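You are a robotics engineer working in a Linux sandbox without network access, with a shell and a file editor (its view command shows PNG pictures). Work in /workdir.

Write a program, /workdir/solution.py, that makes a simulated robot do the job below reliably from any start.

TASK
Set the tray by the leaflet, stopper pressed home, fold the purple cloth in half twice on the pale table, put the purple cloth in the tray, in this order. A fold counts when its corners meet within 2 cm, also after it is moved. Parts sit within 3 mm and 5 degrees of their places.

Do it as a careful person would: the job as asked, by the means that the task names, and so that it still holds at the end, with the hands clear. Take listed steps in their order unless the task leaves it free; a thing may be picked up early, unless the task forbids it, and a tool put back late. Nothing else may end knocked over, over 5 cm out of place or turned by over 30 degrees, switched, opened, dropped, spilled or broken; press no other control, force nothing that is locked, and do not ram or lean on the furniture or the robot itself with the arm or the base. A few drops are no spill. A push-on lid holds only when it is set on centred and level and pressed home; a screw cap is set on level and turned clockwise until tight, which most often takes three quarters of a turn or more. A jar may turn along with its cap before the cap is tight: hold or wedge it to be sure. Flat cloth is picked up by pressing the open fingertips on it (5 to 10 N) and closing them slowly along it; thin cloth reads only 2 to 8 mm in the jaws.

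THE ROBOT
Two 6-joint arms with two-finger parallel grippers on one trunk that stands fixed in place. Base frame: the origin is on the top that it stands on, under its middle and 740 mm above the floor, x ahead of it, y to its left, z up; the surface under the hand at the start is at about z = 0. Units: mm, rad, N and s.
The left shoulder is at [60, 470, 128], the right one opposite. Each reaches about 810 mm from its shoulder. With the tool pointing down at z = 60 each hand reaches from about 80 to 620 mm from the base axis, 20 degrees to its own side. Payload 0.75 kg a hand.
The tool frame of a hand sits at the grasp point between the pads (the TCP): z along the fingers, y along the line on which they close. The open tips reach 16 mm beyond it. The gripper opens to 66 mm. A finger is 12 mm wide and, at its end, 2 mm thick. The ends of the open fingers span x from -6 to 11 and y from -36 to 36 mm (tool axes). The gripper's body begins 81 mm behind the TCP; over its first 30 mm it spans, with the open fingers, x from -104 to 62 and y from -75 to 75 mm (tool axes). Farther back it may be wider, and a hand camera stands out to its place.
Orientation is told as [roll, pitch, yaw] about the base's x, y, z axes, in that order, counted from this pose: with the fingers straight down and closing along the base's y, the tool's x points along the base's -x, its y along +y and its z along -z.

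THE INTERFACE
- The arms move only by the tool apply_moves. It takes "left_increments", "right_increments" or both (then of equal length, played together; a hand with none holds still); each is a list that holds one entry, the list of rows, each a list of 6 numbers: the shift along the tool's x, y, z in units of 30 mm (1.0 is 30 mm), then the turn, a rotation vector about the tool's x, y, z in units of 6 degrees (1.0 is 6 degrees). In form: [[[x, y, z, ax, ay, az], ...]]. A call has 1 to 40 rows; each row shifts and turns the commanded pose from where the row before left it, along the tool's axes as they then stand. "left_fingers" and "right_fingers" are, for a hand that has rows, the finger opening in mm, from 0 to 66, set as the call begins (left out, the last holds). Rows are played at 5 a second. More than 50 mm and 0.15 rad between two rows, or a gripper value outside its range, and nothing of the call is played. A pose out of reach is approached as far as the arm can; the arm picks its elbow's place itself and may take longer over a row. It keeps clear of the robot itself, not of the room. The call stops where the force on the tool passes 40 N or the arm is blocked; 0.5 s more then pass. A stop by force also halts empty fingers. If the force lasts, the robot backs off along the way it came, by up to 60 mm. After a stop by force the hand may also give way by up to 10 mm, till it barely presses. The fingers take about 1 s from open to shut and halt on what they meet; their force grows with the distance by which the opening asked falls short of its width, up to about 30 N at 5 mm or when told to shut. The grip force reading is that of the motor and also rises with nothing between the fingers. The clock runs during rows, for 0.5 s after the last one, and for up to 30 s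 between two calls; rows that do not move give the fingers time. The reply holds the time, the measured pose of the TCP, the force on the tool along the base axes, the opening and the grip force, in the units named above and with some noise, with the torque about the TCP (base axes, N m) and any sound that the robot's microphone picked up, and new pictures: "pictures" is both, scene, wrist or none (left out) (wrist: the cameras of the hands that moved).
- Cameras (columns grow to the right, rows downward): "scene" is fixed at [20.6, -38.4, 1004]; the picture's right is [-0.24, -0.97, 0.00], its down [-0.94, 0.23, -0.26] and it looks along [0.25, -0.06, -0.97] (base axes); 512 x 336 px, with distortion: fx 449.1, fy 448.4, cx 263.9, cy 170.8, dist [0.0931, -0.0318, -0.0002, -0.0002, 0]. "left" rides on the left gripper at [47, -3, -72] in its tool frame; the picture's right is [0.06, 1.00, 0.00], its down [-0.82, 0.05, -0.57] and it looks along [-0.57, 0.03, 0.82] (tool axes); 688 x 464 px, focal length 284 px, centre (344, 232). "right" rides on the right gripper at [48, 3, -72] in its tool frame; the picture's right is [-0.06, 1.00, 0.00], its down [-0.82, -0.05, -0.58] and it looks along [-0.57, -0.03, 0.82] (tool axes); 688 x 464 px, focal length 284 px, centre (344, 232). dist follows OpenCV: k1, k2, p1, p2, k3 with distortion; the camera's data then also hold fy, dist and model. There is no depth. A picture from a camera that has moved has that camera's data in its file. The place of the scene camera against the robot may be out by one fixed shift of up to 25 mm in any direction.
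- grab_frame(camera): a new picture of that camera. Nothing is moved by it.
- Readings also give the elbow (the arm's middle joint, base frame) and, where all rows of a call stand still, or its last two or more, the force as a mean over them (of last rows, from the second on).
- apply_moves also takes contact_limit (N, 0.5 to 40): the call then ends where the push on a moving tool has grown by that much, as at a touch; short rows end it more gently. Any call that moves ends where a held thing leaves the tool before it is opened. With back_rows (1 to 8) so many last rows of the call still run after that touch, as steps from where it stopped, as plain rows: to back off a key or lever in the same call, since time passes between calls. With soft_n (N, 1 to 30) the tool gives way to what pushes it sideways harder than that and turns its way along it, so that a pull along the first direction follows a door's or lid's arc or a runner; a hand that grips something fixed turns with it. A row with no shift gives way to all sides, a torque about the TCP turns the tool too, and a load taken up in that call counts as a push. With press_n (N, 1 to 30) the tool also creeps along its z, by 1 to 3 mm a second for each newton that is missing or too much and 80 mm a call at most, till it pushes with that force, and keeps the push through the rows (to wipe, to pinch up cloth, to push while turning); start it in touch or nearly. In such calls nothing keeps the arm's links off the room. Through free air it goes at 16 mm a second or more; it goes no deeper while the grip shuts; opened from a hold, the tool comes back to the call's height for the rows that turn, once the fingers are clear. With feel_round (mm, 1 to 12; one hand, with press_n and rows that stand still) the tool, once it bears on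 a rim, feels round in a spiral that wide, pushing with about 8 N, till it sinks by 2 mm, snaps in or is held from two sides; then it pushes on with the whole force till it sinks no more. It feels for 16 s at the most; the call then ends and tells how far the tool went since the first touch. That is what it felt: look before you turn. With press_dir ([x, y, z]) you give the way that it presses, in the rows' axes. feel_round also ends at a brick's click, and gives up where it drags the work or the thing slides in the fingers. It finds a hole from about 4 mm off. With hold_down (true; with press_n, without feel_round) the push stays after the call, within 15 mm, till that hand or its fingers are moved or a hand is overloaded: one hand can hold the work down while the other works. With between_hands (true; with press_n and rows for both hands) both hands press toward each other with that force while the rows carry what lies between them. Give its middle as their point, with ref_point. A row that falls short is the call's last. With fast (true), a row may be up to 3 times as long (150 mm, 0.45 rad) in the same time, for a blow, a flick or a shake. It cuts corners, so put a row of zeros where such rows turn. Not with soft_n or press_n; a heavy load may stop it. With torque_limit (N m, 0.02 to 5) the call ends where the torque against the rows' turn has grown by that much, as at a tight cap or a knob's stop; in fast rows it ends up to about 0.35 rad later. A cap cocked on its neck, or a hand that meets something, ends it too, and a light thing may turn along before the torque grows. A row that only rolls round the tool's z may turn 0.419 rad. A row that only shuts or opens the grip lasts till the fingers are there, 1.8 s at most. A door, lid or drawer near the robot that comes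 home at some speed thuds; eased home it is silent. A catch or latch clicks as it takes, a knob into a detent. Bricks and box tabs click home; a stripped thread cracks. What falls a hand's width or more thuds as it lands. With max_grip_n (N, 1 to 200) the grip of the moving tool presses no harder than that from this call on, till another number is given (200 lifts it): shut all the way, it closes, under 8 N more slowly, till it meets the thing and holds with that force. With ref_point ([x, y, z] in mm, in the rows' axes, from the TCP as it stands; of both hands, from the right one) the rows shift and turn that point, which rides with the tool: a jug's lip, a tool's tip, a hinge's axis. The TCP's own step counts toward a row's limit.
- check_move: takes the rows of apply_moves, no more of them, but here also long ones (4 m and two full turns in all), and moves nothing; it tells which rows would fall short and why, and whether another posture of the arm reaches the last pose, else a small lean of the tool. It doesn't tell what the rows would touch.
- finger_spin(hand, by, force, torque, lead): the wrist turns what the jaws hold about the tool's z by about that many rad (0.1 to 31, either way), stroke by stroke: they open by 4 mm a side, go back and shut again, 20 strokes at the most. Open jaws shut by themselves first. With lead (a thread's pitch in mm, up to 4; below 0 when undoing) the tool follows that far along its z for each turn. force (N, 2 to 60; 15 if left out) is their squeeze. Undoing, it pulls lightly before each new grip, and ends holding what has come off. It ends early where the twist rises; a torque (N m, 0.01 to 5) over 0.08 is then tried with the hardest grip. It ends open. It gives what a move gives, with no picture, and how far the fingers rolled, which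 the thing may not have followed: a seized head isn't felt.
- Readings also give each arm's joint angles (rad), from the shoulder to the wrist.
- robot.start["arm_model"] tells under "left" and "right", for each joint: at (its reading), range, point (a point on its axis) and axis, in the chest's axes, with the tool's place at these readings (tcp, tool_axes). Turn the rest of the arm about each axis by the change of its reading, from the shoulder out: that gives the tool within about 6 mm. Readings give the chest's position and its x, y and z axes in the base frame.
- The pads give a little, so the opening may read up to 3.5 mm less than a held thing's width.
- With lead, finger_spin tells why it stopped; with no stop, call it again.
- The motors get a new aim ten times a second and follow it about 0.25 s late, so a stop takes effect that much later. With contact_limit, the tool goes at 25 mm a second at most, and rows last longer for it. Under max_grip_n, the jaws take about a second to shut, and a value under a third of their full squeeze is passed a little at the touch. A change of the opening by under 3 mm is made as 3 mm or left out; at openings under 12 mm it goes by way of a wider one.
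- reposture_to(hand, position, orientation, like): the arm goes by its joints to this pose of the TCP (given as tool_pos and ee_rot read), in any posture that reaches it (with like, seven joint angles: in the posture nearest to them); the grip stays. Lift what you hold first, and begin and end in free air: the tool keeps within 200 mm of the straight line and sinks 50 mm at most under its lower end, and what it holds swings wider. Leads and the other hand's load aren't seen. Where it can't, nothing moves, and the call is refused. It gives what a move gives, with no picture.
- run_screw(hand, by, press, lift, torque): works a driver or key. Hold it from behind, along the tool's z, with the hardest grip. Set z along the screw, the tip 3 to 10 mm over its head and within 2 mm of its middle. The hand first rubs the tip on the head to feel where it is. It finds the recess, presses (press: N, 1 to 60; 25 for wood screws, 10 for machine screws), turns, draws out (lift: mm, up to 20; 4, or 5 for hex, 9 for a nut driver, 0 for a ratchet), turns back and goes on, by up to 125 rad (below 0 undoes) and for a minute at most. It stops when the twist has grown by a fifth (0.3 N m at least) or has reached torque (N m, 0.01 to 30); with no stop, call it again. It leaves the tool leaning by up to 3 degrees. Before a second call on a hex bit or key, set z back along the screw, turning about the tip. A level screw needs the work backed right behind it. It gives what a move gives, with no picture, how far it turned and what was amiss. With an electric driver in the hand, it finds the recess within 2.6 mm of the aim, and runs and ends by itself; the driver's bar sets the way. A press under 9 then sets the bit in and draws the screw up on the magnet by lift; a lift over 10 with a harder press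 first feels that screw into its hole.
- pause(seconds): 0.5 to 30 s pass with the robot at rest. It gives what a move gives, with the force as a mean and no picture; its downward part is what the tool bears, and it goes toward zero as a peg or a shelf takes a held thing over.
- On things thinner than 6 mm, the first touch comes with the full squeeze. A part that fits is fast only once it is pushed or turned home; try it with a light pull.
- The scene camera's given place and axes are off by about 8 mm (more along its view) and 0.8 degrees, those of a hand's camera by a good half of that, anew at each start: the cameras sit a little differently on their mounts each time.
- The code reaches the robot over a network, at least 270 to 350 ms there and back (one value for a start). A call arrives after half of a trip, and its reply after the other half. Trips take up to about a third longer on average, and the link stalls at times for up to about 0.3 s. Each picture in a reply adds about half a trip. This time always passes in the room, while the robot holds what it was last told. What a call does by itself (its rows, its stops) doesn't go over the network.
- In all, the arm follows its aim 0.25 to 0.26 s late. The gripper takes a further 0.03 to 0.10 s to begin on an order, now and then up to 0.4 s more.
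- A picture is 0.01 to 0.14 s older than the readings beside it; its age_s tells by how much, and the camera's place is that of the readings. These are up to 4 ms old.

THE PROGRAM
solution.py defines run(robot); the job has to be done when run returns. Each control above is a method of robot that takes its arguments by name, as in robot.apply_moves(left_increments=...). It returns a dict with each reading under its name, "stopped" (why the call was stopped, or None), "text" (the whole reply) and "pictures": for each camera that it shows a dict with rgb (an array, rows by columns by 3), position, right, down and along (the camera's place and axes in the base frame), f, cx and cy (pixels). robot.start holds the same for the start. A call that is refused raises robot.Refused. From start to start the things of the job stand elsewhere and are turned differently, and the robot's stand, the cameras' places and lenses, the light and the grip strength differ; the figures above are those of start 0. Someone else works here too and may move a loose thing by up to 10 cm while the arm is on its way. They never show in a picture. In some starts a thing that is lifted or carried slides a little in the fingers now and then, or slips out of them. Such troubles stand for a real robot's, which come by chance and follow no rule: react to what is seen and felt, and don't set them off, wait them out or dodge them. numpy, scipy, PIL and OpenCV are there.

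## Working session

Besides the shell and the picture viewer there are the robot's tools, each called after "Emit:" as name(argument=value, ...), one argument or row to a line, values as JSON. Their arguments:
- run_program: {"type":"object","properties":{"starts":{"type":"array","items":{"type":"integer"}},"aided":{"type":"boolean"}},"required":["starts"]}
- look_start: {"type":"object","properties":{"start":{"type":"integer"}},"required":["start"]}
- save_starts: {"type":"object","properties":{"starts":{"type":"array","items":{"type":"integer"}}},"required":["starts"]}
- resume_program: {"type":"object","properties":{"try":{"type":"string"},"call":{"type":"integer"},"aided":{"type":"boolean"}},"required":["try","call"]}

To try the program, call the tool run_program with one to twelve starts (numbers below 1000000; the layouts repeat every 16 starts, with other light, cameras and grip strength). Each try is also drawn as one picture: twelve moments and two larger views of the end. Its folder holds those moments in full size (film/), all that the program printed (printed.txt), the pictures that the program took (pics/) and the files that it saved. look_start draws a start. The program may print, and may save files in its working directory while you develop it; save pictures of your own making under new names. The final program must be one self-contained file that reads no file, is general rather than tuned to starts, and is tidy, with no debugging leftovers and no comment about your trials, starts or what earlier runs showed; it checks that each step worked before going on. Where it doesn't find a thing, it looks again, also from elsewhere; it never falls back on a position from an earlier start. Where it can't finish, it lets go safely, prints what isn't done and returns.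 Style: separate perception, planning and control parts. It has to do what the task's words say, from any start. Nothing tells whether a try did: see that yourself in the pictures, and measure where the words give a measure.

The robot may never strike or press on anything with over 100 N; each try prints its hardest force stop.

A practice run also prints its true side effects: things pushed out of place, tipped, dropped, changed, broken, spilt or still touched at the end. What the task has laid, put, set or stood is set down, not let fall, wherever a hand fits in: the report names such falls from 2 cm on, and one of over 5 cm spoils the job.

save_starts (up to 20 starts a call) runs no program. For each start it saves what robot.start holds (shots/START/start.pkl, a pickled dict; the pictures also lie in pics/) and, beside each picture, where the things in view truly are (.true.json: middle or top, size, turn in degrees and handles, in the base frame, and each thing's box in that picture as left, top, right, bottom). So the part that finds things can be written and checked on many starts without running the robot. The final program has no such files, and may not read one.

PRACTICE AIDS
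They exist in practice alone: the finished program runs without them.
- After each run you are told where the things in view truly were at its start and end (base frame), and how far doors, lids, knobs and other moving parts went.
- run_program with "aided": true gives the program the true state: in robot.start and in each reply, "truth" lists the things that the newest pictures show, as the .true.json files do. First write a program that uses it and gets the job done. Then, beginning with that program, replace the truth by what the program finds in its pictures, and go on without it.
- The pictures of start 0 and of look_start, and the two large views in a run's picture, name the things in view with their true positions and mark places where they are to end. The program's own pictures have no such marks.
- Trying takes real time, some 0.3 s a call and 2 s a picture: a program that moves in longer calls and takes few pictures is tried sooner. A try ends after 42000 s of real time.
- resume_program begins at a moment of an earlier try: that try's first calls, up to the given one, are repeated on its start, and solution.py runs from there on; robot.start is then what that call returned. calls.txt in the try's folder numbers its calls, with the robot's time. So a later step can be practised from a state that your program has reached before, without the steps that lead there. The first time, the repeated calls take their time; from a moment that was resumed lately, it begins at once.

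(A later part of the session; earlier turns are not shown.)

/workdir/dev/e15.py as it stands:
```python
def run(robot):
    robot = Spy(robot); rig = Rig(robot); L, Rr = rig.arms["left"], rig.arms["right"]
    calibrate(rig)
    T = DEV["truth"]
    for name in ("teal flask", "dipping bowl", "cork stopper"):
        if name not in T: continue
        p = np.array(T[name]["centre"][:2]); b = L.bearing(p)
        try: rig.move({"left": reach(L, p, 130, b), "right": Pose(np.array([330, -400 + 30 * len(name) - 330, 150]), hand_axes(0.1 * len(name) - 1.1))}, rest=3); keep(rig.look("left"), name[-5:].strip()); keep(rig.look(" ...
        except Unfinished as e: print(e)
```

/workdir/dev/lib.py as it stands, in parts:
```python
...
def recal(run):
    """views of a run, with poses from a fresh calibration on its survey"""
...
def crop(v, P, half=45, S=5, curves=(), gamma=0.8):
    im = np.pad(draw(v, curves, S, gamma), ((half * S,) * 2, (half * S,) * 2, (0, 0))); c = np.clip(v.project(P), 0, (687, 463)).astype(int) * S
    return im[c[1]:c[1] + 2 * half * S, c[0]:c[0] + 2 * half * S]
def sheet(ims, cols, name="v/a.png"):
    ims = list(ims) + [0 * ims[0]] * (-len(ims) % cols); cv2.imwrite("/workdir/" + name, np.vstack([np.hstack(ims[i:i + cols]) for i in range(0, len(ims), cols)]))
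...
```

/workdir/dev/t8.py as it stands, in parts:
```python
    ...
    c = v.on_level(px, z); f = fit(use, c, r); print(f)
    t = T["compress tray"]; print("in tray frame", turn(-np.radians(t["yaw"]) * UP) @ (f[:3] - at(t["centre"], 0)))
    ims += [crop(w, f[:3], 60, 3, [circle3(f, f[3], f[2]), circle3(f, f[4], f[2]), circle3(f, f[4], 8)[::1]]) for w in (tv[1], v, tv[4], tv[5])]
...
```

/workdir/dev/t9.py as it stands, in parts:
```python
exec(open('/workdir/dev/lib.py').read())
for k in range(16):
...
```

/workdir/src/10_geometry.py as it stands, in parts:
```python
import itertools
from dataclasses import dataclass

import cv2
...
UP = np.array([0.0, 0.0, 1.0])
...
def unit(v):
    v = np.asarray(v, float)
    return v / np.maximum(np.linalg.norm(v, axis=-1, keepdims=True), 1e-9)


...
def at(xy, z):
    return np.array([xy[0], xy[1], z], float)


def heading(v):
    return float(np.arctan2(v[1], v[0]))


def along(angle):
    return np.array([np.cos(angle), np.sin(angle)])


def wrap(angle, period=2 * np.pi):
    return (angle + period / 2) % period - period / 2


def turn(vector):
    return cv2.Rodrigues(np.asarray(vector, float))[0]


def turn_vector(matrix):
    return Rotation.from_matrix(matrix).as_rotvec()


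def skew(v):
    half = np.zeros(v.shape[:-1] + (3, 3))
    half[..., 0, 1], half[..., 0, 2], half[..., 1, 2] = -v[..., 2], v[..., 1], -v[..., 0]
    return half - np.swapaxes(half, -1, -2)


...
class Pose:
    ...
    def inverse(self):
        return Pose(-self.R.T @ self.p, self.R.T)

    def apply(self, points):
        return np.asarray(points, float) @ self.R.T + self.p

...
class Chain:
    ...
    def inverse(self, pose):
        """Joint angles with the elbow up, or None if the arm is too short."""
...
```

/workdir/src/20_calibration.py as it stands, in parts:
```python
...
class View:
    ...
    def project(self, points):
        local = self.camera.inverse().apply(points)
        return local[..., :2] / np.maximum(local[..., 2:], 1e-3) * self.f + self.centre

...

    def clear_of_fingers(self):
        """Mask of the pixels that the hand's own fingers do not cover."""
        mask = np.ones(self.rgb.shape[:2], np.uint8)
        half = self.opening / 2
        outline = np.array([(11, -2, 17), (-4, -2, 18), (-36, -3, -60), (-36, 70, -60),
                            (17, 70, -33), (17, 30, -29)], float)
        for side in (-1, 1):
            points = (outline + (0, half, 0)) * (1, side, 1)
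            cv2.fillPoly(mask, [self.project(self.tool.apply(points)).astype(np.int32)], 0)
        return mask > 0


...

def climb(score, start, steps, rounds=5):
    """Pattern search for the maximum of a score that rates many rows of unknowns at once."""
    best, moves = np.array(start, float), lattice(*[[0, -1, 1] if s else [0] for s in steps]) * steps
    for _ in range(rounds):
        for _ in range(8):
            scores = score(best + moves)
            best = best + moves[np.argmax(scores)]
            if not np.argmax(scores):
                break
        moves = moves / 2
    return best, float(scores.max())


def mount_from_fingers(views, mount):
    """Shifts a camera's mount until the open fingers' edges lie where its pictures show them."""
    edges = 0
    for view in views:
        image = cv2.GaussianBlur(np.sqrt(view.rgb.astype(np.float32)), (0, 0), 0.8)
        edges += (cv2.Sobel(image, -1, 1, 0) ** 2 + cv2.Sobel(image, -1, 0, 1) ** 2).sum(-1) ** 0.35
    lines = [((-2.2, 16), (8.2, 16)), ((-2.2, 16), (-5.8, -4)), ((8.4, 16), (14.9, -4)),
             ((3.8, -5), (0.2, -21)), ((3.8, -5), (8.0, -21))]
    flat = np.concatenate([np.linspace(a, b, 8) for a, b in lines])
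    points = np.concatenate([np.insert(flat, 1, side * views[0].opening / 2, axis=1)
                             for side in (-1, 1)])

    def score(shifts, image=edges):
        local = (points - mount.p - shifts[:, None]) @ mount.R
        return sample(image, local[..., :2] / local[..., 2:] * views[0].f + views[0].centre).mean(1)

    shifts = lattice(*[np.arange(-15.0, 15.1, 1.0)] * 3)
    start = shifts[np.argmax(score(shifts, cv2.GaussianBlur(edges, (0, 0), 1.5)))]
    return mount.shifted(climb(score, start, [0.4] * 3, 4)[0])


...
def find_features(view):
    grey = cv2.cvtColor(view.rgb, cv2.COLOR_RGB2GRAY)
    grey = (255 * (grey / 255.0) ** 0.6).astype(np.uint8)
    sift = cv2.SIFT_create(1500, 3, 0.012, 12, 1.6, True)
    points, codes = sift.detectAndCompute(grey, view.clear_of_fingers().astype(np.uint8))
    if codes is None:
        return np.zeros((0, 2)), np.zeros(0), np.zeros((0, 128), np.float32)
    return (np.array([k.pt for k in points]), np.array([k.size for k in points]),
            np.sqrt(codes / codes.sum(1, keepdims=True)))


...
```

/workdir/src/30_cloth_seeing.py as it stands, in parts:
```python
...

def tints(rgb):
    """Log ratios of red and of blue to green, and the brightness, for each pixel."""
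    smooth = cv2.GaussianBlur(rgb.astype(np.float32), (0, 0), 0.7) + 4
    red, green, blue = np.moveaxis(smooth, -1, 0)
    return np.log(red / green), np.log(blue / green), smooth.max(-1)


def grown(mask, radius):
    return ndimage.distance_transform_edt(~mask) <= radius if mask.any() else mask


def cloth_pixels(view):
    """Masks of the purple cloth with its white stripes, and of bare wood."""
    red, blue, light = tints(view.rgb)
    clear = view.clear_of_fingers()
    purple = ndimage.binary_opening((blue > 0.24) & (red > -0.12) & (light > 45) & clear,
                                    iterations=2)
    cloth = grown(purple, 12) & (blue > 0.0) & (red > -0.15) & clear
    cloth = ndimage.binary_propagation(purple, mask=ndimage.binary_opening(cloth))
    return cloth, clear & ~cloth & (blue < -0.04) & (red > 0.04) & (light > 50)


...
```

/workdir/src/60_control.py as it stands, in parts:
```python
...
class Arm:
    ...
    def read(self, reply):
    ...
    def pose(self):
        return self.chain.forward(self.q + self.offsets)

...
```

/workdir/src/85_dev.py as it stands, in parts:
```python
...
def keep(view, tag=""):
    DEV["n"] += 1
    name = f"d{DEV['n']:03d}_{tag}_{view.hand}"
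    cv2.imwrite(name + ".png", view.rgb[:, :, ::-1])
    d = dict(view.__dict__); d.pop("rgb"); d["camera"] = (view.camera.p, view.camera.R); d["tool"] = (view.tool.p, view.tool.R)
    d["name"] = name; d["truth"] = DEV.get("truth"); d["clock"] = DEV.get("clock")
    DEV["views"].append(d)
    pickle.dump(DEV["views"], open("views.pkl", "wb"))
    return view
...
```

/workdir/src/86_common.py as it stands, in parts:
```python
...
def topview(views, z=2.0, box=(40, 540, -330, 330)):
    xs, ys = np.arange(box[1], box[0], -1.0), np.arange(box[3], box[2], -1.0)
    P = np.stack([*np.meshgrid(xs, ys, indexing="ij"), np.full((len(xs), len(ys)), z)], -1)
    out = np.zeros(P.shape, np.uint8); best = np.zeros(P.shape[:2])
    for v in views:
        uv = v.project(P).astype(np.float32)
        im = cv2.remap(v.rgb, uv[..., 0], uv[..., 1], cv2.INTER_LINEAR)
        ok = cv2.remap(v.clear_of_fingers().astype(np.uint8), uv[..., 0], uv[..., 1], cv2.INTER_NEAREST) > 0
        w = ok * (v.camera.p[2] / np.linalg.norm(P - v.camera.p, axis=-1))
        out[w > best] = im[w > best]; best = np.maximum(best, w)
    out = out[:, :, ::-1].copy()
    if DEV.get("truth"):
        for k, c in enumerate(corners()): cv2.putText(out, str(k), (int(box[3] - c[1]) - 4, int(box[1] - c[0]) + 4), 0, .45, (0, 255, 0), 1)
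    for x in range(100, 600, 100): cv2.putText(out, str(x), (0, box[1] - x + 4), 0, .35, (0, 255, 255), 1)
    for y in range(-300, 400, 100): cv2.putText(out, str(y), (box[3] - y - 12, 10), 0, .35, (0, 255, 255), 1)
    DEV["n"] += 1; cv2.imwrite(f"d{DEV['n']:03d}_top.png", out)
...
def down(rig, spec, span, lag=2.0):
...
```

View /workdir/v/a.png

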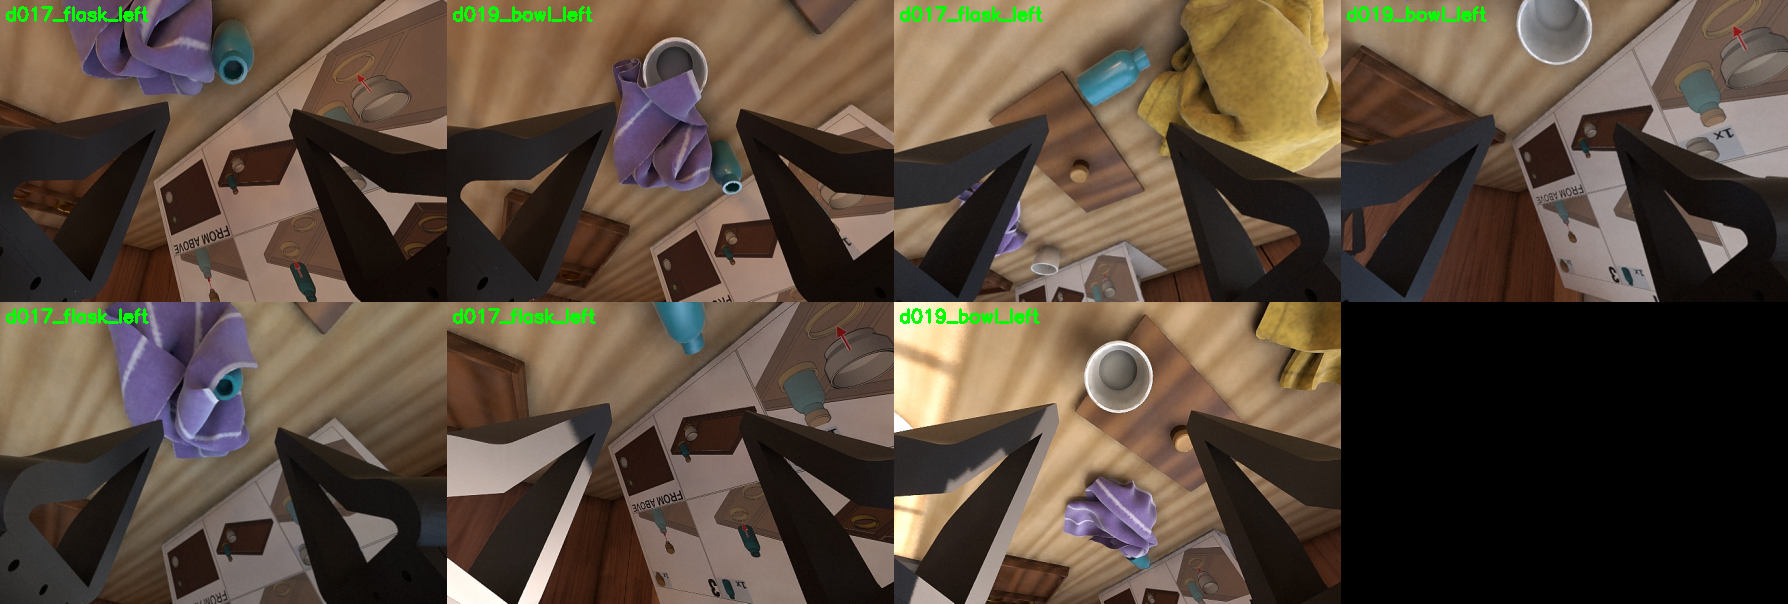

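```bash
cd /workdir && python3 - <<'EOF'
s = open('src/10_geometry.py').read()
s = s.replace("from dataclasses import dataclass\n", "from dataclasses import dataclass, field\nfrom functools import cached_property\n")
s = s.replace('''def along(angle):
    return np.array([np.cos(angle), np.sin(angle)])
''', '''def along(angle):
    return np.stack([np.cos(angle), np.sin(angle)], -1)


def angle_between(a, b):
    return float(np.arccos(np.clip(unit(a) @ unit(b), -1, 1)))


def lattice(*axes):
    return np.stack(np.meshgrid(*axes, indexing="ij"), -1).reshape(-1, len(axes))


def at_level(points, z):
    return np.concatenate([points, np.full(np.shape(points)[:-1] + (1,), z)], -1)
''')
s = s.replace('''def skew(v):''', '''def swing(a, b):
    """The smallest turn that takes direction a to direction b."""
    axis = np.cross(a, b)
    if np.linalg.norm(axis) < 1e-6:
        axis = np.cross(a, [0.6, 0.8, 0.0])
    return turn(unit(axis) * angle_between(a, b))


def skew(v):''')
open('src/10_geometry.py', 'w').write(s)
s = open('src/20_calibration.py').read()
a, b = s.index("    def clear_of_fingers(self):"), s.index("def climb(")
s = s[:a] + '''    @cached_property
    def clear(self):
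        """Mask of the pixels that the hand's own fingers do not cover."""
        mask = np.ones(self.rgb.shape[:2], np.uint8)
        outline = np.array([(11, -2, 17), (-4, -2, 18), (-36, -3, -60), (-36, 70, -60),
                            (17, 70, -33), (17, 30, -29)], float) + (0, self.opening / 2, 0)
        for side in (-1, 1):
            pixels = self.project(self.tool.apply(outline * (1, side, 1)))
            cv2.fillPoly(mask, [pixels.astype(np.int32)], 0)
        return mask > 0

    @cached_property
    def tints(self):
        """Log ratios of red and of blue to green, and the brightness, for each pixel."""
        smooth = cv2.GaussianBlur(self.rgb.astype(np.float32), (0, 0), 0.7) + 4
        red, green, blue = np.moveaxis(smooth, -1, 0)
        return np.log(red / green), np.log(blue / green), smooth.max(-1)

    @cached_property
    def edges(self):
        """For each pixel, the colour gradient's products xx, xy and yy."""
        image = cv2.GaussianBlur(np.log(self.rgb.astype(np.float32) + 25), (0, 0), 0.7)
        image = 2 * image - image.mean(-1, keepdims=True)
        dx, dy = cv2.Sobel(image, -1, 1, 0) / 8, cv2.Sobel(image, -1, 0, 1) / 8
        return np.dstack([(dx * dx).sum(-1), (dx * dy).sum(-1), (dy * dy).sum(-1)])

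    def value_at(self, image, points):
        """The image's values where the points appear, and how much each of them counts."""
        pixels = self.project(points)
        nearness = (200 / np.maximum(np.linalg.norm(points - self.camera.p, axis=-1), 170)) ** 2
        return sample(image, pixels), (sample(self.clear, pixels) > 0.99) * nearness


def sample(image, pixels):
    """The image's values at sub-pixel places, given as an array of any shape; 0 outside it."""
    flat = np.clip(pixels, -9, 9999).astype(np.float32).reshape(-1, 2)
    rows = np.pad(flat, ((0, 1024 - len(flat) % 1024), (0, 0))).reshape(-1, 1024, 2)
    values = cv2.remap(image.astype(np.float32, copy=False), rows, None, cv2.INTER_LINEAR)
    return values.reshape(-1, *image.shape[2:])[:len(flat)].reshape(
        pixels.shape[:-1] + image.shape[2:])


def vote(views, images, points):
    """The mean of the images' values at points in space, over the views that show them."""
    total, weights = 0.0, 0.0
    for view, image in zip(views, images):
        value, weight = view.value_at(image, points)
        total, weights = total + value * weight, weights + weight
    return total / (weights + 0.05)


''' + s[b:]
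s = s.replace("view.clear_of_fingers()", "view.clear")
s = s.replace('''    edges = 0
    for view in views:
        image = cv2.GaussianBlur(np.sqrt(view.rgb.astype(np.float32)), (0, 0), 0.8)
        edges += (cv2.Sobel(image, -1, 1, 0) ** 2 + cv2.Sobel(image, -1, 0, 1) ** 2).sum(-1) ** 0.35
''', '''    edges = sum((view.edges[..., 0] + view.edges[..., 2]) ** 0.35 for view in views)
''')
open('src/20_calibration.py', 'w').write(s)
s = open('src/30_cloth_seeing.py').read()
a, b = s.index("def tints(rgb)"), s.index("def grown")
s = (s[:a] + s[b:]).replace("tints(view.rgb)", "view.tints").replace("view.clear_of_fingers()", "view.clear")
open('src/30_cloth_seeing.py', 'w').write(s)
for f in ('src/86_common.py',):
    s = open(f).read().replace("clear_of_fingers()", "clear"); open(f, 'w').write(s)
s = open('src/85_dev.py').read().replace('d = dict(view.__dict__); d.pop("rgb");', 'd = {k: getattr(view, k) for k in ("hand", "f", "centre", "q", "opening")};'); open('src/85_dev.py', 'w').write(s)
EOF
cat > src/25_parts_seeing.py <<'EOF'
# =============================================================================
# Perception: the round parts, the tray, the board and the leaflet
# =============================================================================

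TABLE_AREA = (70.0, 540.0, -600.0, 440.0)       # x from, x to, y from, y to
BOARD_TOP = TRAY_FLOOR = 8.0


def ramp(value, low, high):
    return np.clip((value - low) / (high - low), 0, 1)


def tealness(view):
    return ramp(view.tints[0], -0.05, -0.25) * ramp(view.tints[2], 20, 40)


def whiteness(view):
    red, blue, light = view.tints
    tint = np.hypot(red - 0.02, blue + 0.02)
    return ramp(tint, 0.22, 0.08) * ramp(light, 50, 110)


def corkness(view):
    red, blue, light = view.tints
    warmth = np.log(light * (1 - np.exp(np.minimum(blue - red, 0))) + 15)
    return ramp(warmth - cv2.blur(warmth, (91, 91)), -0.15, 0.25) * ramp(red, 0.05, 0.15)


def brassness(view):
    return ramp(view.tints[1], -0.35, -0.7)


@dataclass(frozen=True, eq=False)
class Shape:
    """A body of revolution: its outline and its sharp edges as (height, radius)."""
    name: str
    profile: tuple
    circles: tuple
    likeness: object
    side_tilt: float = np.pi / 2        # tilt of the axis when it lies on its side

    @property
    def height(self):
        return self.profile[-1][0]

    @property
    def radius(self):
        return max(r for _, r in self.profile)

    def radius_at(self, heights):
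        return np.interp(heights, *np.transpose(self.profile), left=-1, right=-1)

    def edge_points(self, eye):
        """The points and tangents of all edges that show from `eye`, in the shape's own axes."""
        angles = np.linspace(0, 2 * np.pi, 32, endpoint=False)
        points = [at_level(r * along(angles), h) for h, r in self.circles]
        tangents = [at_level(along(angles + np.pi / 2), 0)] * len(self.circles)
        h = np.arange(1.5, self.height, 3.0)
        r, slope = self.radius_at(h), self.radius_at(h + 0.5) - self.radius_at(h - 0.5)
        cosine = (r + slope * (eye[2] - h)) / max(np.hypot(*eye[:2]), 1e-3)
        shows = np.abs(cosine) < 0.98
        for side in (-1, 1):
            outward = along(heading(eye) + side * np.arccos(cosine[shows]))
            points.append(np.c_[outward * r[shows, None], h[shows]])
            tangents.append(at_level(outward * slope[shows, None], 1))
        points, tangents = np.concatenate(points), unit(np.concatenate(tangents))
        sight = points + np.array([2, 5, 9, 14, 20, 28, 40])[:, None, None] * unit(eye - points)
        hidden = np.hypot(sight[..., 0], sight[..., 1]) < self.radius_at(sight[..., 2]) - 0.4
        return points[~hidden.any(0)], tangents[~hidden.any(0)]


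FLASK = Shape("flask", ((0, 17), (2, 18), (46, 18), (52, 16.5), (57, 13), (59, 10.5), (72, 10.5)),
              ((0.5, 17.5), (72, 10.5), (72, 6.7)), tealness)
STOPPER = Shape("stopper", ((0, 6), (10, 6.5), (10.1, 12.5), (21, 12.5), (22, 11.5)),
                ((0, 6), (10.1, 12.5), (21.3, 12.4)), corkness)
BOWL = Shape("bowl", ((0, 22), (7, 22), (12, 25.5), (22, 28), (42, 29)),
             ((0, 22), (42, 29.1), (42, 26.3)), whiteness, 1.45)
SMALL_RING = Shape("small ring", ((0, 22.4), (10, 22.4)), ((10, 22.4), (10, 19.0)), brassness)
LARGE_RING = Shape("large ring", ((0, 26.3), (7, 26.3)), ((7, 26.3), (7, 23.0)), brassness)


@dataclass
class Part:
    """A shape at a place; `support` tells how well the pictures bear that out (0 to 1)."""
    shape: Shape
    centre: np.ndarray
    axis: np.ndarray = field(default_factory=UP.copy)
    support: float = 0.0

    @classmethod
    def resting(cls, shape, xy, level, axis=UP):
        part = cls(shape, at(xy, 0), np.array(axis, float))
        return part.moved(Pose(UP * (level - part.surface()[:, 2].min()), np.eye(3)))

    def point(self, height):
        return self.centre + (height - self.shape.height / 2) * self.axis

    @property
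    def foot(self):
        return self.point(0)

    @property
    def top(self):
        return self.point(self.shape.height)

    @property
    def tilt(self):
        return angle_between(self.axis, UP)

    @property
    def frame(self):
        return Pose(self.foot, swing(UP, self.axis))

    def moved(self, pose):
        return Part(self.shape, pose.apply(self.centre), pose.R @ self.axis, self.support)

    def surface(self):
        angles = np.linspace(0, 2 * np.pi, 12, endpoint=False)
        return self.frame.apply(np.concatenate([at_level(r * along(angles), h)
                                                for h, r in self.shape.profile]))

    def distance(self, points):
        """Roughly how far points are from the part's surface."""
        local = self.frame.inverse().apply(points)
        height = np.clip(local[..., 2], 0, self.shape.height)
        aside = np.hypot(local[..., 0], local[..., 1]) - self.shape.radius_at(height)
        beyond = np.abs(local[..., 2] - height)
        return np.where(aside > 0, np.hypot(aside, beyond), np.where(beyond > 0, beyond, aside))


def nearest_views(views, point, count=4):
    weights = np.array([view.value_at(view.clear, point[None])[1][0] for view in views])
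    return [views[k] for k in np.argsort(-weights)[:count] if weights[k] > 0]


def edge_rater(views, part, blur=0.0):
    """A function that rates small moves (shift and turn) of a part by the edges in the views."""
    frame, sightings = part.frame, []
    for view in views:
        points, tangents = part.shape.edge_points(frame.inverse().apply(view.camera.p))
        points, tangents = frame.apply(points), tangents @ frame.R.T
        weights = view.value_at(view.clear, points)[1]
        tx, ty = unit(view.project(points + tangents) - view.project(points)).T
        edges = cv2.GaussianBlur(view.edges, (0, 0), blur) if blur else view.edges
        sightings.append((view, edges, points, np.c_[ty * ty, -2 * tx * ty, tx * tx], weights))
    total = sum(sighting[-1].sum() for sighting in sightings) + 5

    def rate(moves):
        score = np.zeros(len(moves))
        for view, edges, points, across, weights in sightings:
            moved = points + moves[:, None, :3] + np.cross(moves[:, None, 3:], points - part.centre)
            strength = np.sqrt(np.maximum((sample(edges, view.project(moved)) * across).sum(-1), 0))
            score += strength / (strength + 0.08) @ weights
        return score / total

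    return rate


def fit_part(views, part, freedom, reach=2.0):
    """Fits a part to the views' edges. It may move along the rows of `freedom` (shift, turn)."""
    for blur, step in ((1.5, reach / 2), (0.0, 0.4)):
        rate = edge_rater(views, part, blur)
        amounts, support = climb(lambda rows: rate(rows @ freedom), np.zeros(len(freedom)),
                                 [step] * len(freedom), 3)
        move = amounts @ freedom
        part = Part(part.shape, part.centre + move[:3], turn(move[3:]) @ part.axis, support)
    return part


def free_moves(part):
    """All five ways in which a round part can move, each scaled to about 1 mm."""
    return np.vstack([np.eye(6)[:3], np.c_[np.zeros((2, 3)), part.frame.R[:, :2].T / 28]])


LEVEL_MOVES = np.eye(6)[:2]


def best_shift(views, part, reach):
    """The part, shifted sideways to where the edges fit it best."""
    steps = np.arange(-reach, reach + 0.1, 2.0)
    moves = np.pad(lattice(steps, steps), ((0, 0), (0, 4)))
    scores = edge_rater(views, part, 1.0 if reach > 8 else 0.0)(moves)
    return Part(part.shape, part.centre + moves[np.argmax(scores), :3], part.axis, scores.max())


def colour_spots(views, shape, area, allowed, count):
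    """The places in an area where the views agree best on the shape's colour."""
    xs, ys = np.arange(area[0], area[1], 5.0), np.arange(area[2], area[3], 5.0)
    images = [shape.likeness(view) for view in views]
    best = np.zeros((len(xs), len(ys)))
    for z in (shape.radius, shape.height - 4, shape.height + 6):
        points = at_level(lattice(xs, ys), z)
        votes = (vote(views, images, points) * allowed(points)).reshape(best.shape)
        size = shape.radius / 5
        best = np.maximum(best, cv2.GaussianBlur(votes, (0, 0), 0.45 * size)
                          - cv2.GaussianBlur(votes, (0, 0), 1.8 * size))
    peaks = np.argwhere((best == ndimage.maximum_filter(best, 7)) & (best > max(0.07, best.max() / 2)))
    return [np.array([xs[i], ys[j]]) for i, j in sorted(peaks, key=lambda p: -best[tuple(p)])[:count]]


def colour_match(views, part):
    inside = np.array([part.point(h) for h in np.linspace(0.3, 0.85, 6) * part.shape.height])
    return float(vote(views, [part.shape.likeness(view) for view in views], inside).mean())


def find_part(views, shape, area=TABLE_AREA, allowed=lambda points: 1.0):
    """The best place and attitude of a part in an area, standing, lying or upside down."""
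    found = []
    for spot in colour_spots(views, shape, area, allowed, 4):
        near = nearest_views(views, at(spot, shape.radius))
        lying = [at(np.sin(shape.side_tilt) * along(a), np.cos(shape.side_tilt))
                 for a in np.linspace(0, 2 * np.pi, 20, endpoint=False)]
        guesses = [best_shift(near, Part.resting(shape, spot, level, axis), 10 + shape.height / 6)
                   for axis, levels in [(UP, (0, 4, 9)), (-UP, (0, 8))] + [(a, (2,)) for a in lying]
                   for level in levels]
        guesses.sort(key=lambda part: -part.support)
        upright = next(part for part in guesses if part.tilt < 0.1)
        for guess in [upright] + [part for part in guesses[:3] if part is not upright]:
            part = fit_part(near, guess, free_moves(guess), 3.0)
            part.support *= ramp(colour_match(near, part), 0.0, 0.4)
            found.append(part)
    return max(found, key=lambda part: part.support * (1.1 if part.tilt < 0.4 else 1), default=None)


@dataclass
class Slab:
    """A flat rectangular thing on the table."""
    size: tuple
    centre: np.ndarray
    yaw: float
    support: float = 0.0

    def point(self, u, v):
        return self.centre + u * along(self.yaw) + v * along(self.yaw + np.pi / 2)

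    def local(self, points):
        return (points[..., :2] - self.centre) @ along(self.yaw + np.array([0, np.pi / 2])).T

    def aside(self, points):
        """The distance of points from the slab, seen from above; negative within it."""
        beyond = np.abs(self.local(points)) - np.array(self.size[:2]) / 2
        return np.linalg.norm(np.maximum(beyond, 0), axis=-1) + np.minimum(beyond.max(-1), 0)

    def distance(self, points):
        aside, above = self.aside(points), points[..., 2] - self.size[2]
        return np.where((aside > 0) & (above > 0), np.hypot(aside, above), np.maximum(aside, above))


def find_slab(views, size, centre, reach, yaws):
    """A rectangle of dark wood on the pale table, near `centre`."""
    half = np.array(size[:2]) / 2
    normals = np.repeat([(1, 0), (-1, 0), (0, 1), (0, -1)], 8, axis=0)
    border = (normals + normals[:, ::-1] * np.tile(np.linspace(-0.9, 0.9, 8), 4)[:, None]) * half
    xs, ys = (np.arange(c - reach - 200, c + reach + 200, 2.0) for c in centre)
    darkness = [2 * view.tints[0] - np.log(view.tints[2]) for view in views]
    grid = at_level(lattice(xs, ys), 0.8 * size[2])
    steps = []
    for view, image in zip(views, darkness):
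        value, weight = view.value_at(image, grid)
        steps.append(np.dstack([value, weight]).reshape(len(xs), len(ys), 2))

    def score(rows, gap):
        cos, sin = np.cos(rows[:, 2, None]), np.sin(rows[:, 2, None])
        total, weights = 0.0, 3.0
        pairs = [np.stack([rows[:, 1, None] + sin * u + cos * v - ys[0],
                           rows[:, 0, None] + cos * u - sin * v - xs[0]], -1) / 2
                 for u, v in ((border - gap * normals).T, (border + gap * normals).T)]
        for image in steps:
            inside, outside = sample(image, pairs[0]), sample(image, pairs[1])
            weight = np.minimum(inside[..., 1], outside[..., 1])
            total += (np.tanh((inside[..., 0] - outside[..., 0]) / 0.4) * weight).sum(1)
            weights += weight.sum(1)
        return total / weights

    shifts = np.arange(-reach, reach + 1, 10.0)
    rows = lattice(centre[0] + shifts, centre[1] + shifts, yaws)
    best = rows[np.argmax(score(rows, 12))]
    for gap in (7, 3):
        best, support = climb(lambda rows: score(rows, gap), best, [gap / 2, gap / 2, gap / 300], 3)
    return Slab(size, best[:2], best[2], support)


@dataclass
class Leaflet:
    """The face of the leaflet's stand, taken as a leaning wall without ends."""
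    foot: float
    slant: float
    SLOPE = 0.36

    @classmethod
    def through(cls, points):
        points = points[(points[:, 2] > 15) & (points[:, 2] < 270) & (np.abs(points[:, 1]) < 330)]
        rows = lattice(np.arange(420.0, 600.0, 2.0), np.arange(-0.25, 0.25, 0.01))
        gaps = (points[:, 0] - cls.SLOPE * points[:, 2]) - rows[:, :1] - rows[:, 1:] * points[:, 1]
        votes = np.exp(-(gaps / 4) ** 2).sum(1)
        return cls(*rows[np.argmax(votes)]) if votes.max() > 12 else None

    def distance(self, points):
        face = self.foot + self.slant * np.clip(points[..., 1], -300, 250) + self.SLOPE * points[..., 2]
        return (face - points[..., 0]) / np.hypot(1, self.SLOPE)


EOF
cat > dev/t10.py <<'EOF'
exec(open('/workdir/dev/lib.py').read())
ims = []; np.set_printoptions(precision=2)
for run in sys.argv[1:]:
    vs, pts = recal(run); T = vs[-1].truth; sv = [v for v in vs if "survey" in v.name]; leaf = Leaflet.through(pts); t = time.time()
    c = T["leaflet"]; print(run, leaf, c["centre"], c["yaw"])
    for shape, name in ((FLASK, "teal flask"), (STOPPER, "cork stopper"), (BOWL, "dipping bowl")):
        p = find_part(sv, shape, allowed=lambda q: (leaf.distance(q) > 5) & (np.hypot(q[:, 0], q[:, 1]) > 70))
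        if p is None: print("  none", name); continue
        near = nearest_views(sv, p.centre); print("  ", shape.name, p.centre - T[name]["centre"], "tilt %.0f/%.0f sup %.2f col %.2f t %.1f" % (np.degrees(p.tilt), T[name]["tilt"], p.support, colour_match(near, p), time.time() - t)); t = time.time()
        for v in nearest_views(vs, p.centre, 2): ims.append(crop(v, p.centre, 50, 3, [q[None] for q in p.frame.apply(shape.edge_points(p.frame.inverse().apply(v.camera.p))[0])]))
    tray = find_slab(sv, (300, 210, 22), (320, -365), 120, np.radians(np.arange(-135, -44, 5))); c = T["compress tray"]; print("   tray", tray.centre - c["centre"][:2], np.degrees(tray.yaw) - c["yaw"], tray.support, time.time() - t); t = time.time()
    b = find_slab(sv, (120, 220, 8), (300, 240), 100, np.radians(np.arange(-180, 0, 6))); c = T["small board"]; print("   board", b.centre - c["centre"][:2], np.degrees(b.yaw) - c["yaw"], b.support, time.time() - t)
sheet(ims, 6)
EOF
python3 dev/t10.py 027_start1 027_start5 027_start7 027_start15 025_start2
```

```text
027_start1 Leaflet(foot=np.float64(568.0), slant=np.float64(0.02000000000000024)) [615.0, -41.0, 133.0] -91.0
   flask [1.32 1.95 0.1 ] tilt 1/0 sup 0.65 col 0.69 t 1.2
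   stopper [0.51 0.96 0.5 ] tilt 1/0 sup 0.75 col 0.98 t 3.0
   bowl [0.55 1.72 1.9 ] tilt 2/0 sup 0.40 col 0.19 t 3.1
   tray [-1.12  4.38] 0.09014068289725685 0.7313804626464844 0.36206769943237305
   board [0.25 0.5 ] 0.005352282957900911 0.5224096179008484 0.1950380802154541
027_start5 Leaflet(foot=np.float64(576.0), slant=np.float64(2.220446049250313e-16)) [620.0, -110.0, 133.0] -90.0
   flask [ 1.85 -1.73 -1.84] tilt 91/90 sup 0.73 col 0.95 t 1.1
   stopper [ 0.58 -1.07 -2.25] tilt 2/0 sup 0.74 col 0.98 t 3.0
   bowl [-0.32 -2.53 -3.05] tilt 0/0 sup 0.66 col 0.71 t 3.8
   tray [-8.75 -4.  ] -0.6207042780583976 0.7904160022735596 0.3702104091644287
   board [-0.88  0.25] -1.0584510488433523 0.600213348865509 0.19952130317687988
027_start7 Leaflet(foot=np.float64(502.0), slant=np.float64(-0.019999999999999796)) [574.0, -13.0, 133.0] -91.0
   flask [-4.1   8.3  -0.85] tilt 2/0 sup 0.26 col 0.17 t 3.7
   stopper [-6.67  5.56 -2.25] tilt 3/0 sup 0.73 col 0.96 t 2.6
   bowl [-7.07  1.27 -1.62] tilt 0/0 sup 0.72 col 0.93 t 3.8
   tray [6.5  0.25] 0.9045070341448564 0.7611653804779053 0.3792738914489746
   board [-9.    3.12] 1.034365775532848 0.6755772829055786 0.2142469882965088
027_start15 Leaflet(foot=np.float64(592.0), slant=np.float64(0.02000000000000024)) [634.0, -87.0, 133.0] -90.0
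   flask [ 0.95 -1.38 -2.84] tilt 91/91 sup 0.67 col 0.96 t 2.6
   stopper [ 1.88 -0.52 -2.68] tilt 1/0 sup 0.78 col 0.98 t 2.7
   bowl [ 1.32 -0.22 -2.55] tilt 1/0 sup 0.76 col 0.76 t 2.0
   tray [-6.12 -6.88] -1.0 0.7747201323509216 0.2905080318450928
   board [-0.38  0.25] -0.4377467707849547 0.6388479471206665 0.20815110206604004
025_start2 Leaflet(foot=np.float64(534.0), slant=np.float64(0.010000000000000231)) [615.0, -70.0, 133.0] -92.0
   flask [ 1.6   1.05 -0.52] tilt 1/0 sup 0.72 col 0.93 t 1.4
   stopper [1.01 0.36 0.38] tilt 1/0 sup 0.73 col 0.98 t 3.1
   bowl [0.88 0.07 0.48] tilt 0/0 sup 0.75 col 0.97 t 3.1
   tray [-0.12 -5.25] 0.00802842443681584 0.7849184274673462 0.4155879020690918
   board [0.38 0.12] 0.7532391609253182 0.6726679801940918 0.24225091934204102
```

View /workdir/v/a.png

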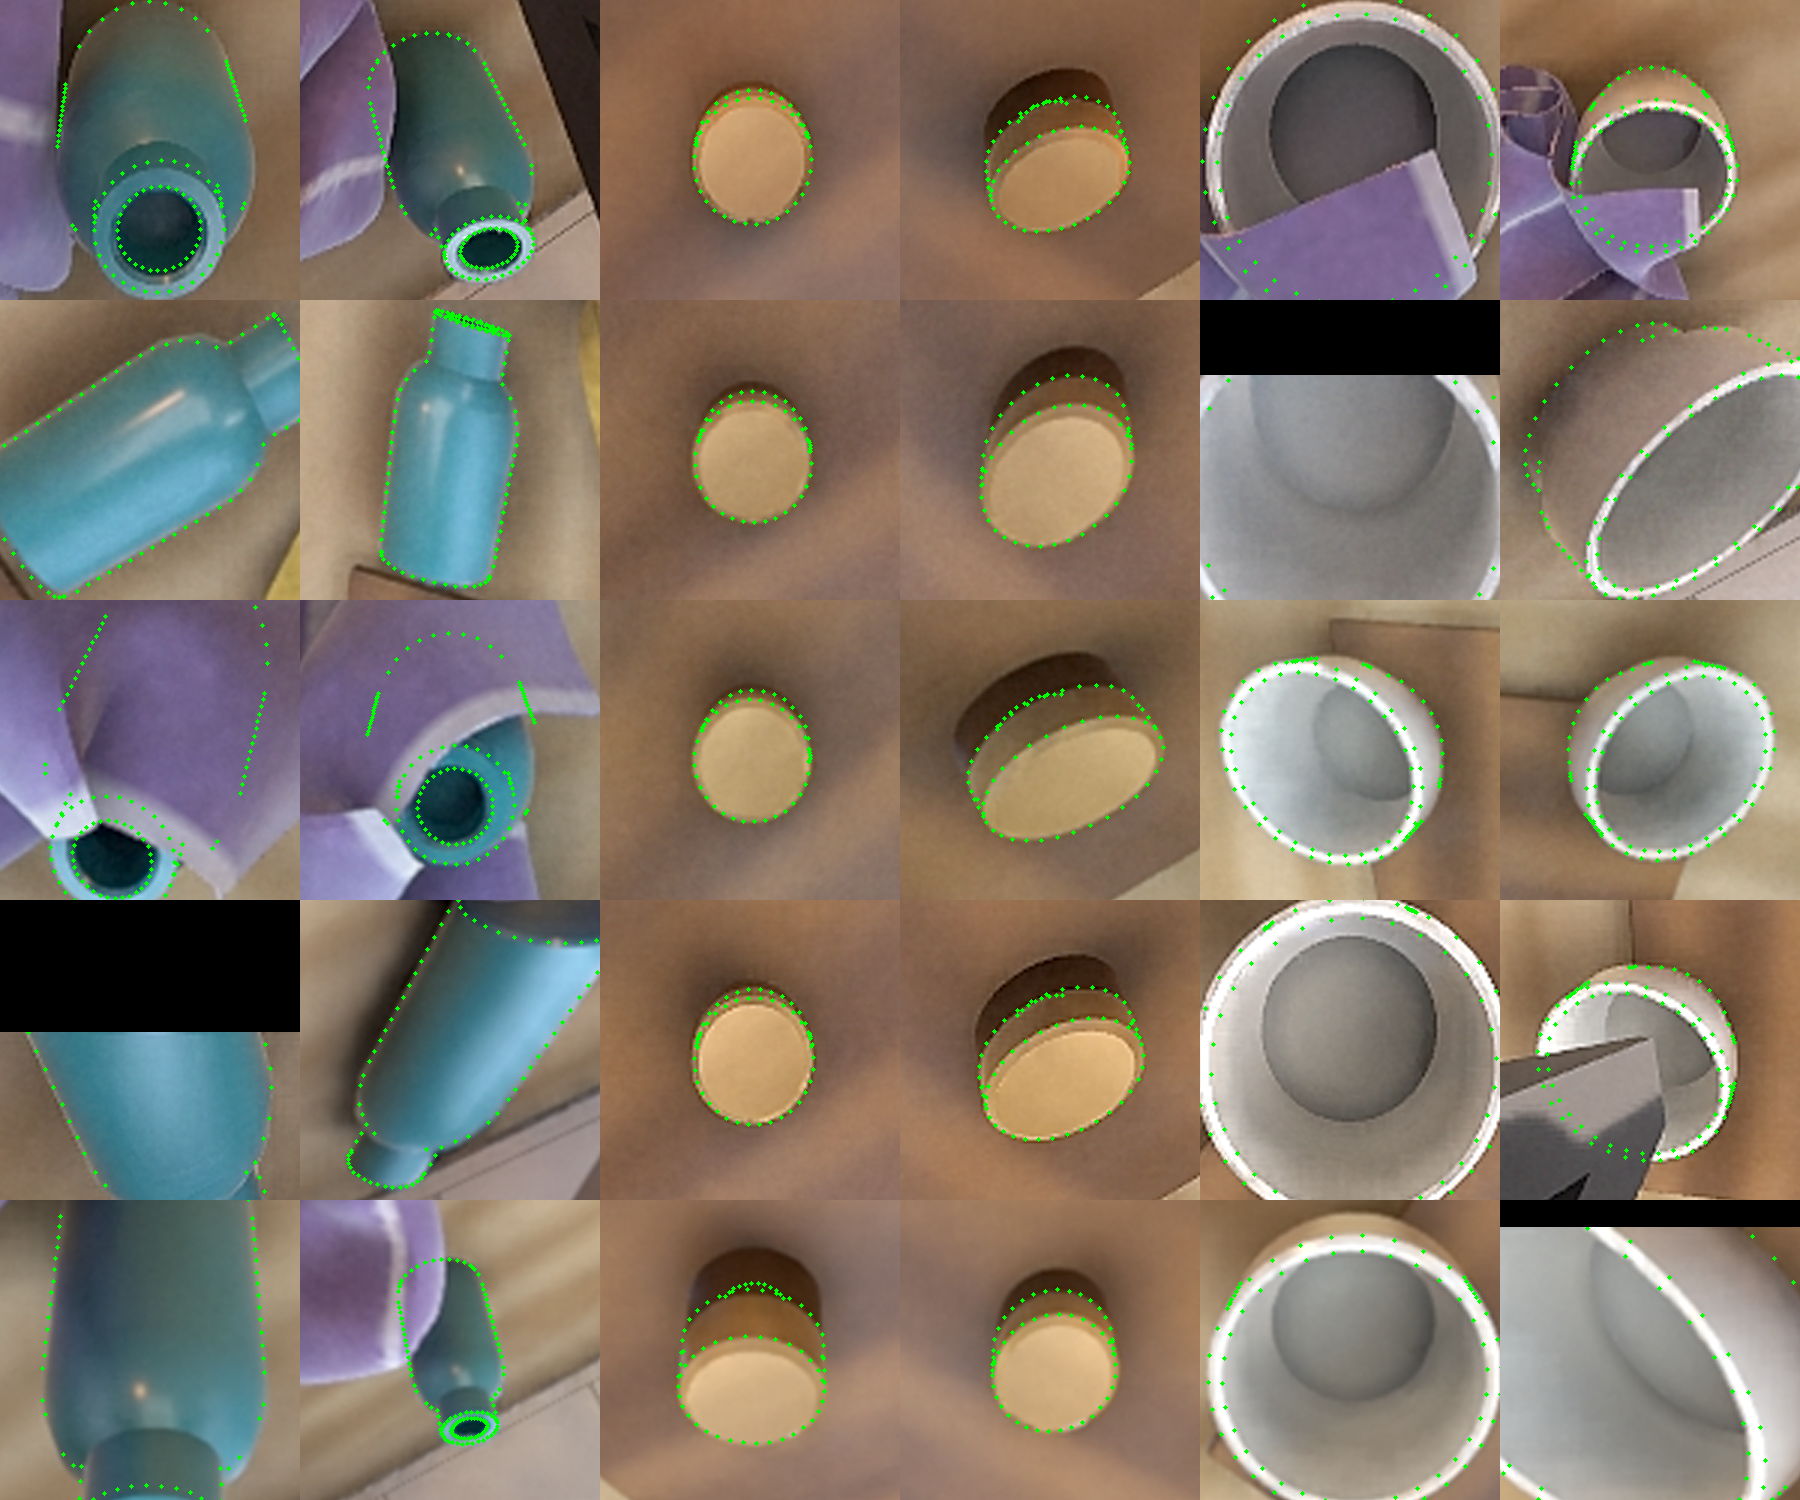

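```bash
cd /workdir
cat > dev/t11.py <<'EOF'
exec(open('/workdir/dev/lib.py').read())
np.set_printoptions(precision=2)
im = np.full((330, 1500, 3), 255, np.uint8)
for k, run in enumerate(sys.argv[1:]):
    vs, p = recal(run); c = vs[-1].truth["leaflet"]; loc = (p - at(c["centre"], 0)) @ turn((np.radians(c["yaw"]) + np.pi / 2) * UP)
    for q in loc[np.abs(loc[:, 1]) < 220]: cv2.circle(im, (int(q[0] + 150 + 300 * k), int(300 - q[2])), 1, (0, 0, 0), -1) if abs(q[0]) < 140 else 0
    cv2.rectangle(im, (54 + 300 * k, 300), (246 + 300 * k, 35), (0, 0, 255))
    low = p[(np.abs(p[:, 2]) < 6) & (p[:, 0] < 700)]; f = least_squares(lambda w: np.c_[np.ones(len(low)), (low[:, :2] - (300, 0)) / 300] @ w - low[:, 2], [0, 0, 0], loss="cauchy")
    print(run, len(low), f.x, np.median(np.abs(f.fun)), low[:, :2].min(0), low[:, :2].max(0))
cv2.imwrite("v/a.png", im)
EOF
python3 dev/t11.py 027_start1 027_start5 027_start7 027_start15 025_start2
```

```text
027_start1 45 [ 5.2  -5.76 -2.02] 2.271616895486935 [ 295.5  -399.89] [618.17 390.31]
027_start5 62 [-2.23  2.78  1.34] 2.6274361504679176 [ 173.64 -397.35] [673.21 363.68]
027_start7 44 [ 0.58 -4.1  -1.07] 2.4779712895786723 [ 219.95 -384.09] [628.83 356.87]
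027_start15 51 [-0.9   1.42 -4.4 ] 1.4271870803137114 [ 249.34 -411.55] [664.51 348.93]
025_start2 58 [ 1.29 -0.95  1.1 ] 1.6907058847746335 [ 243.99 -691.81] [662.   364.34]
```

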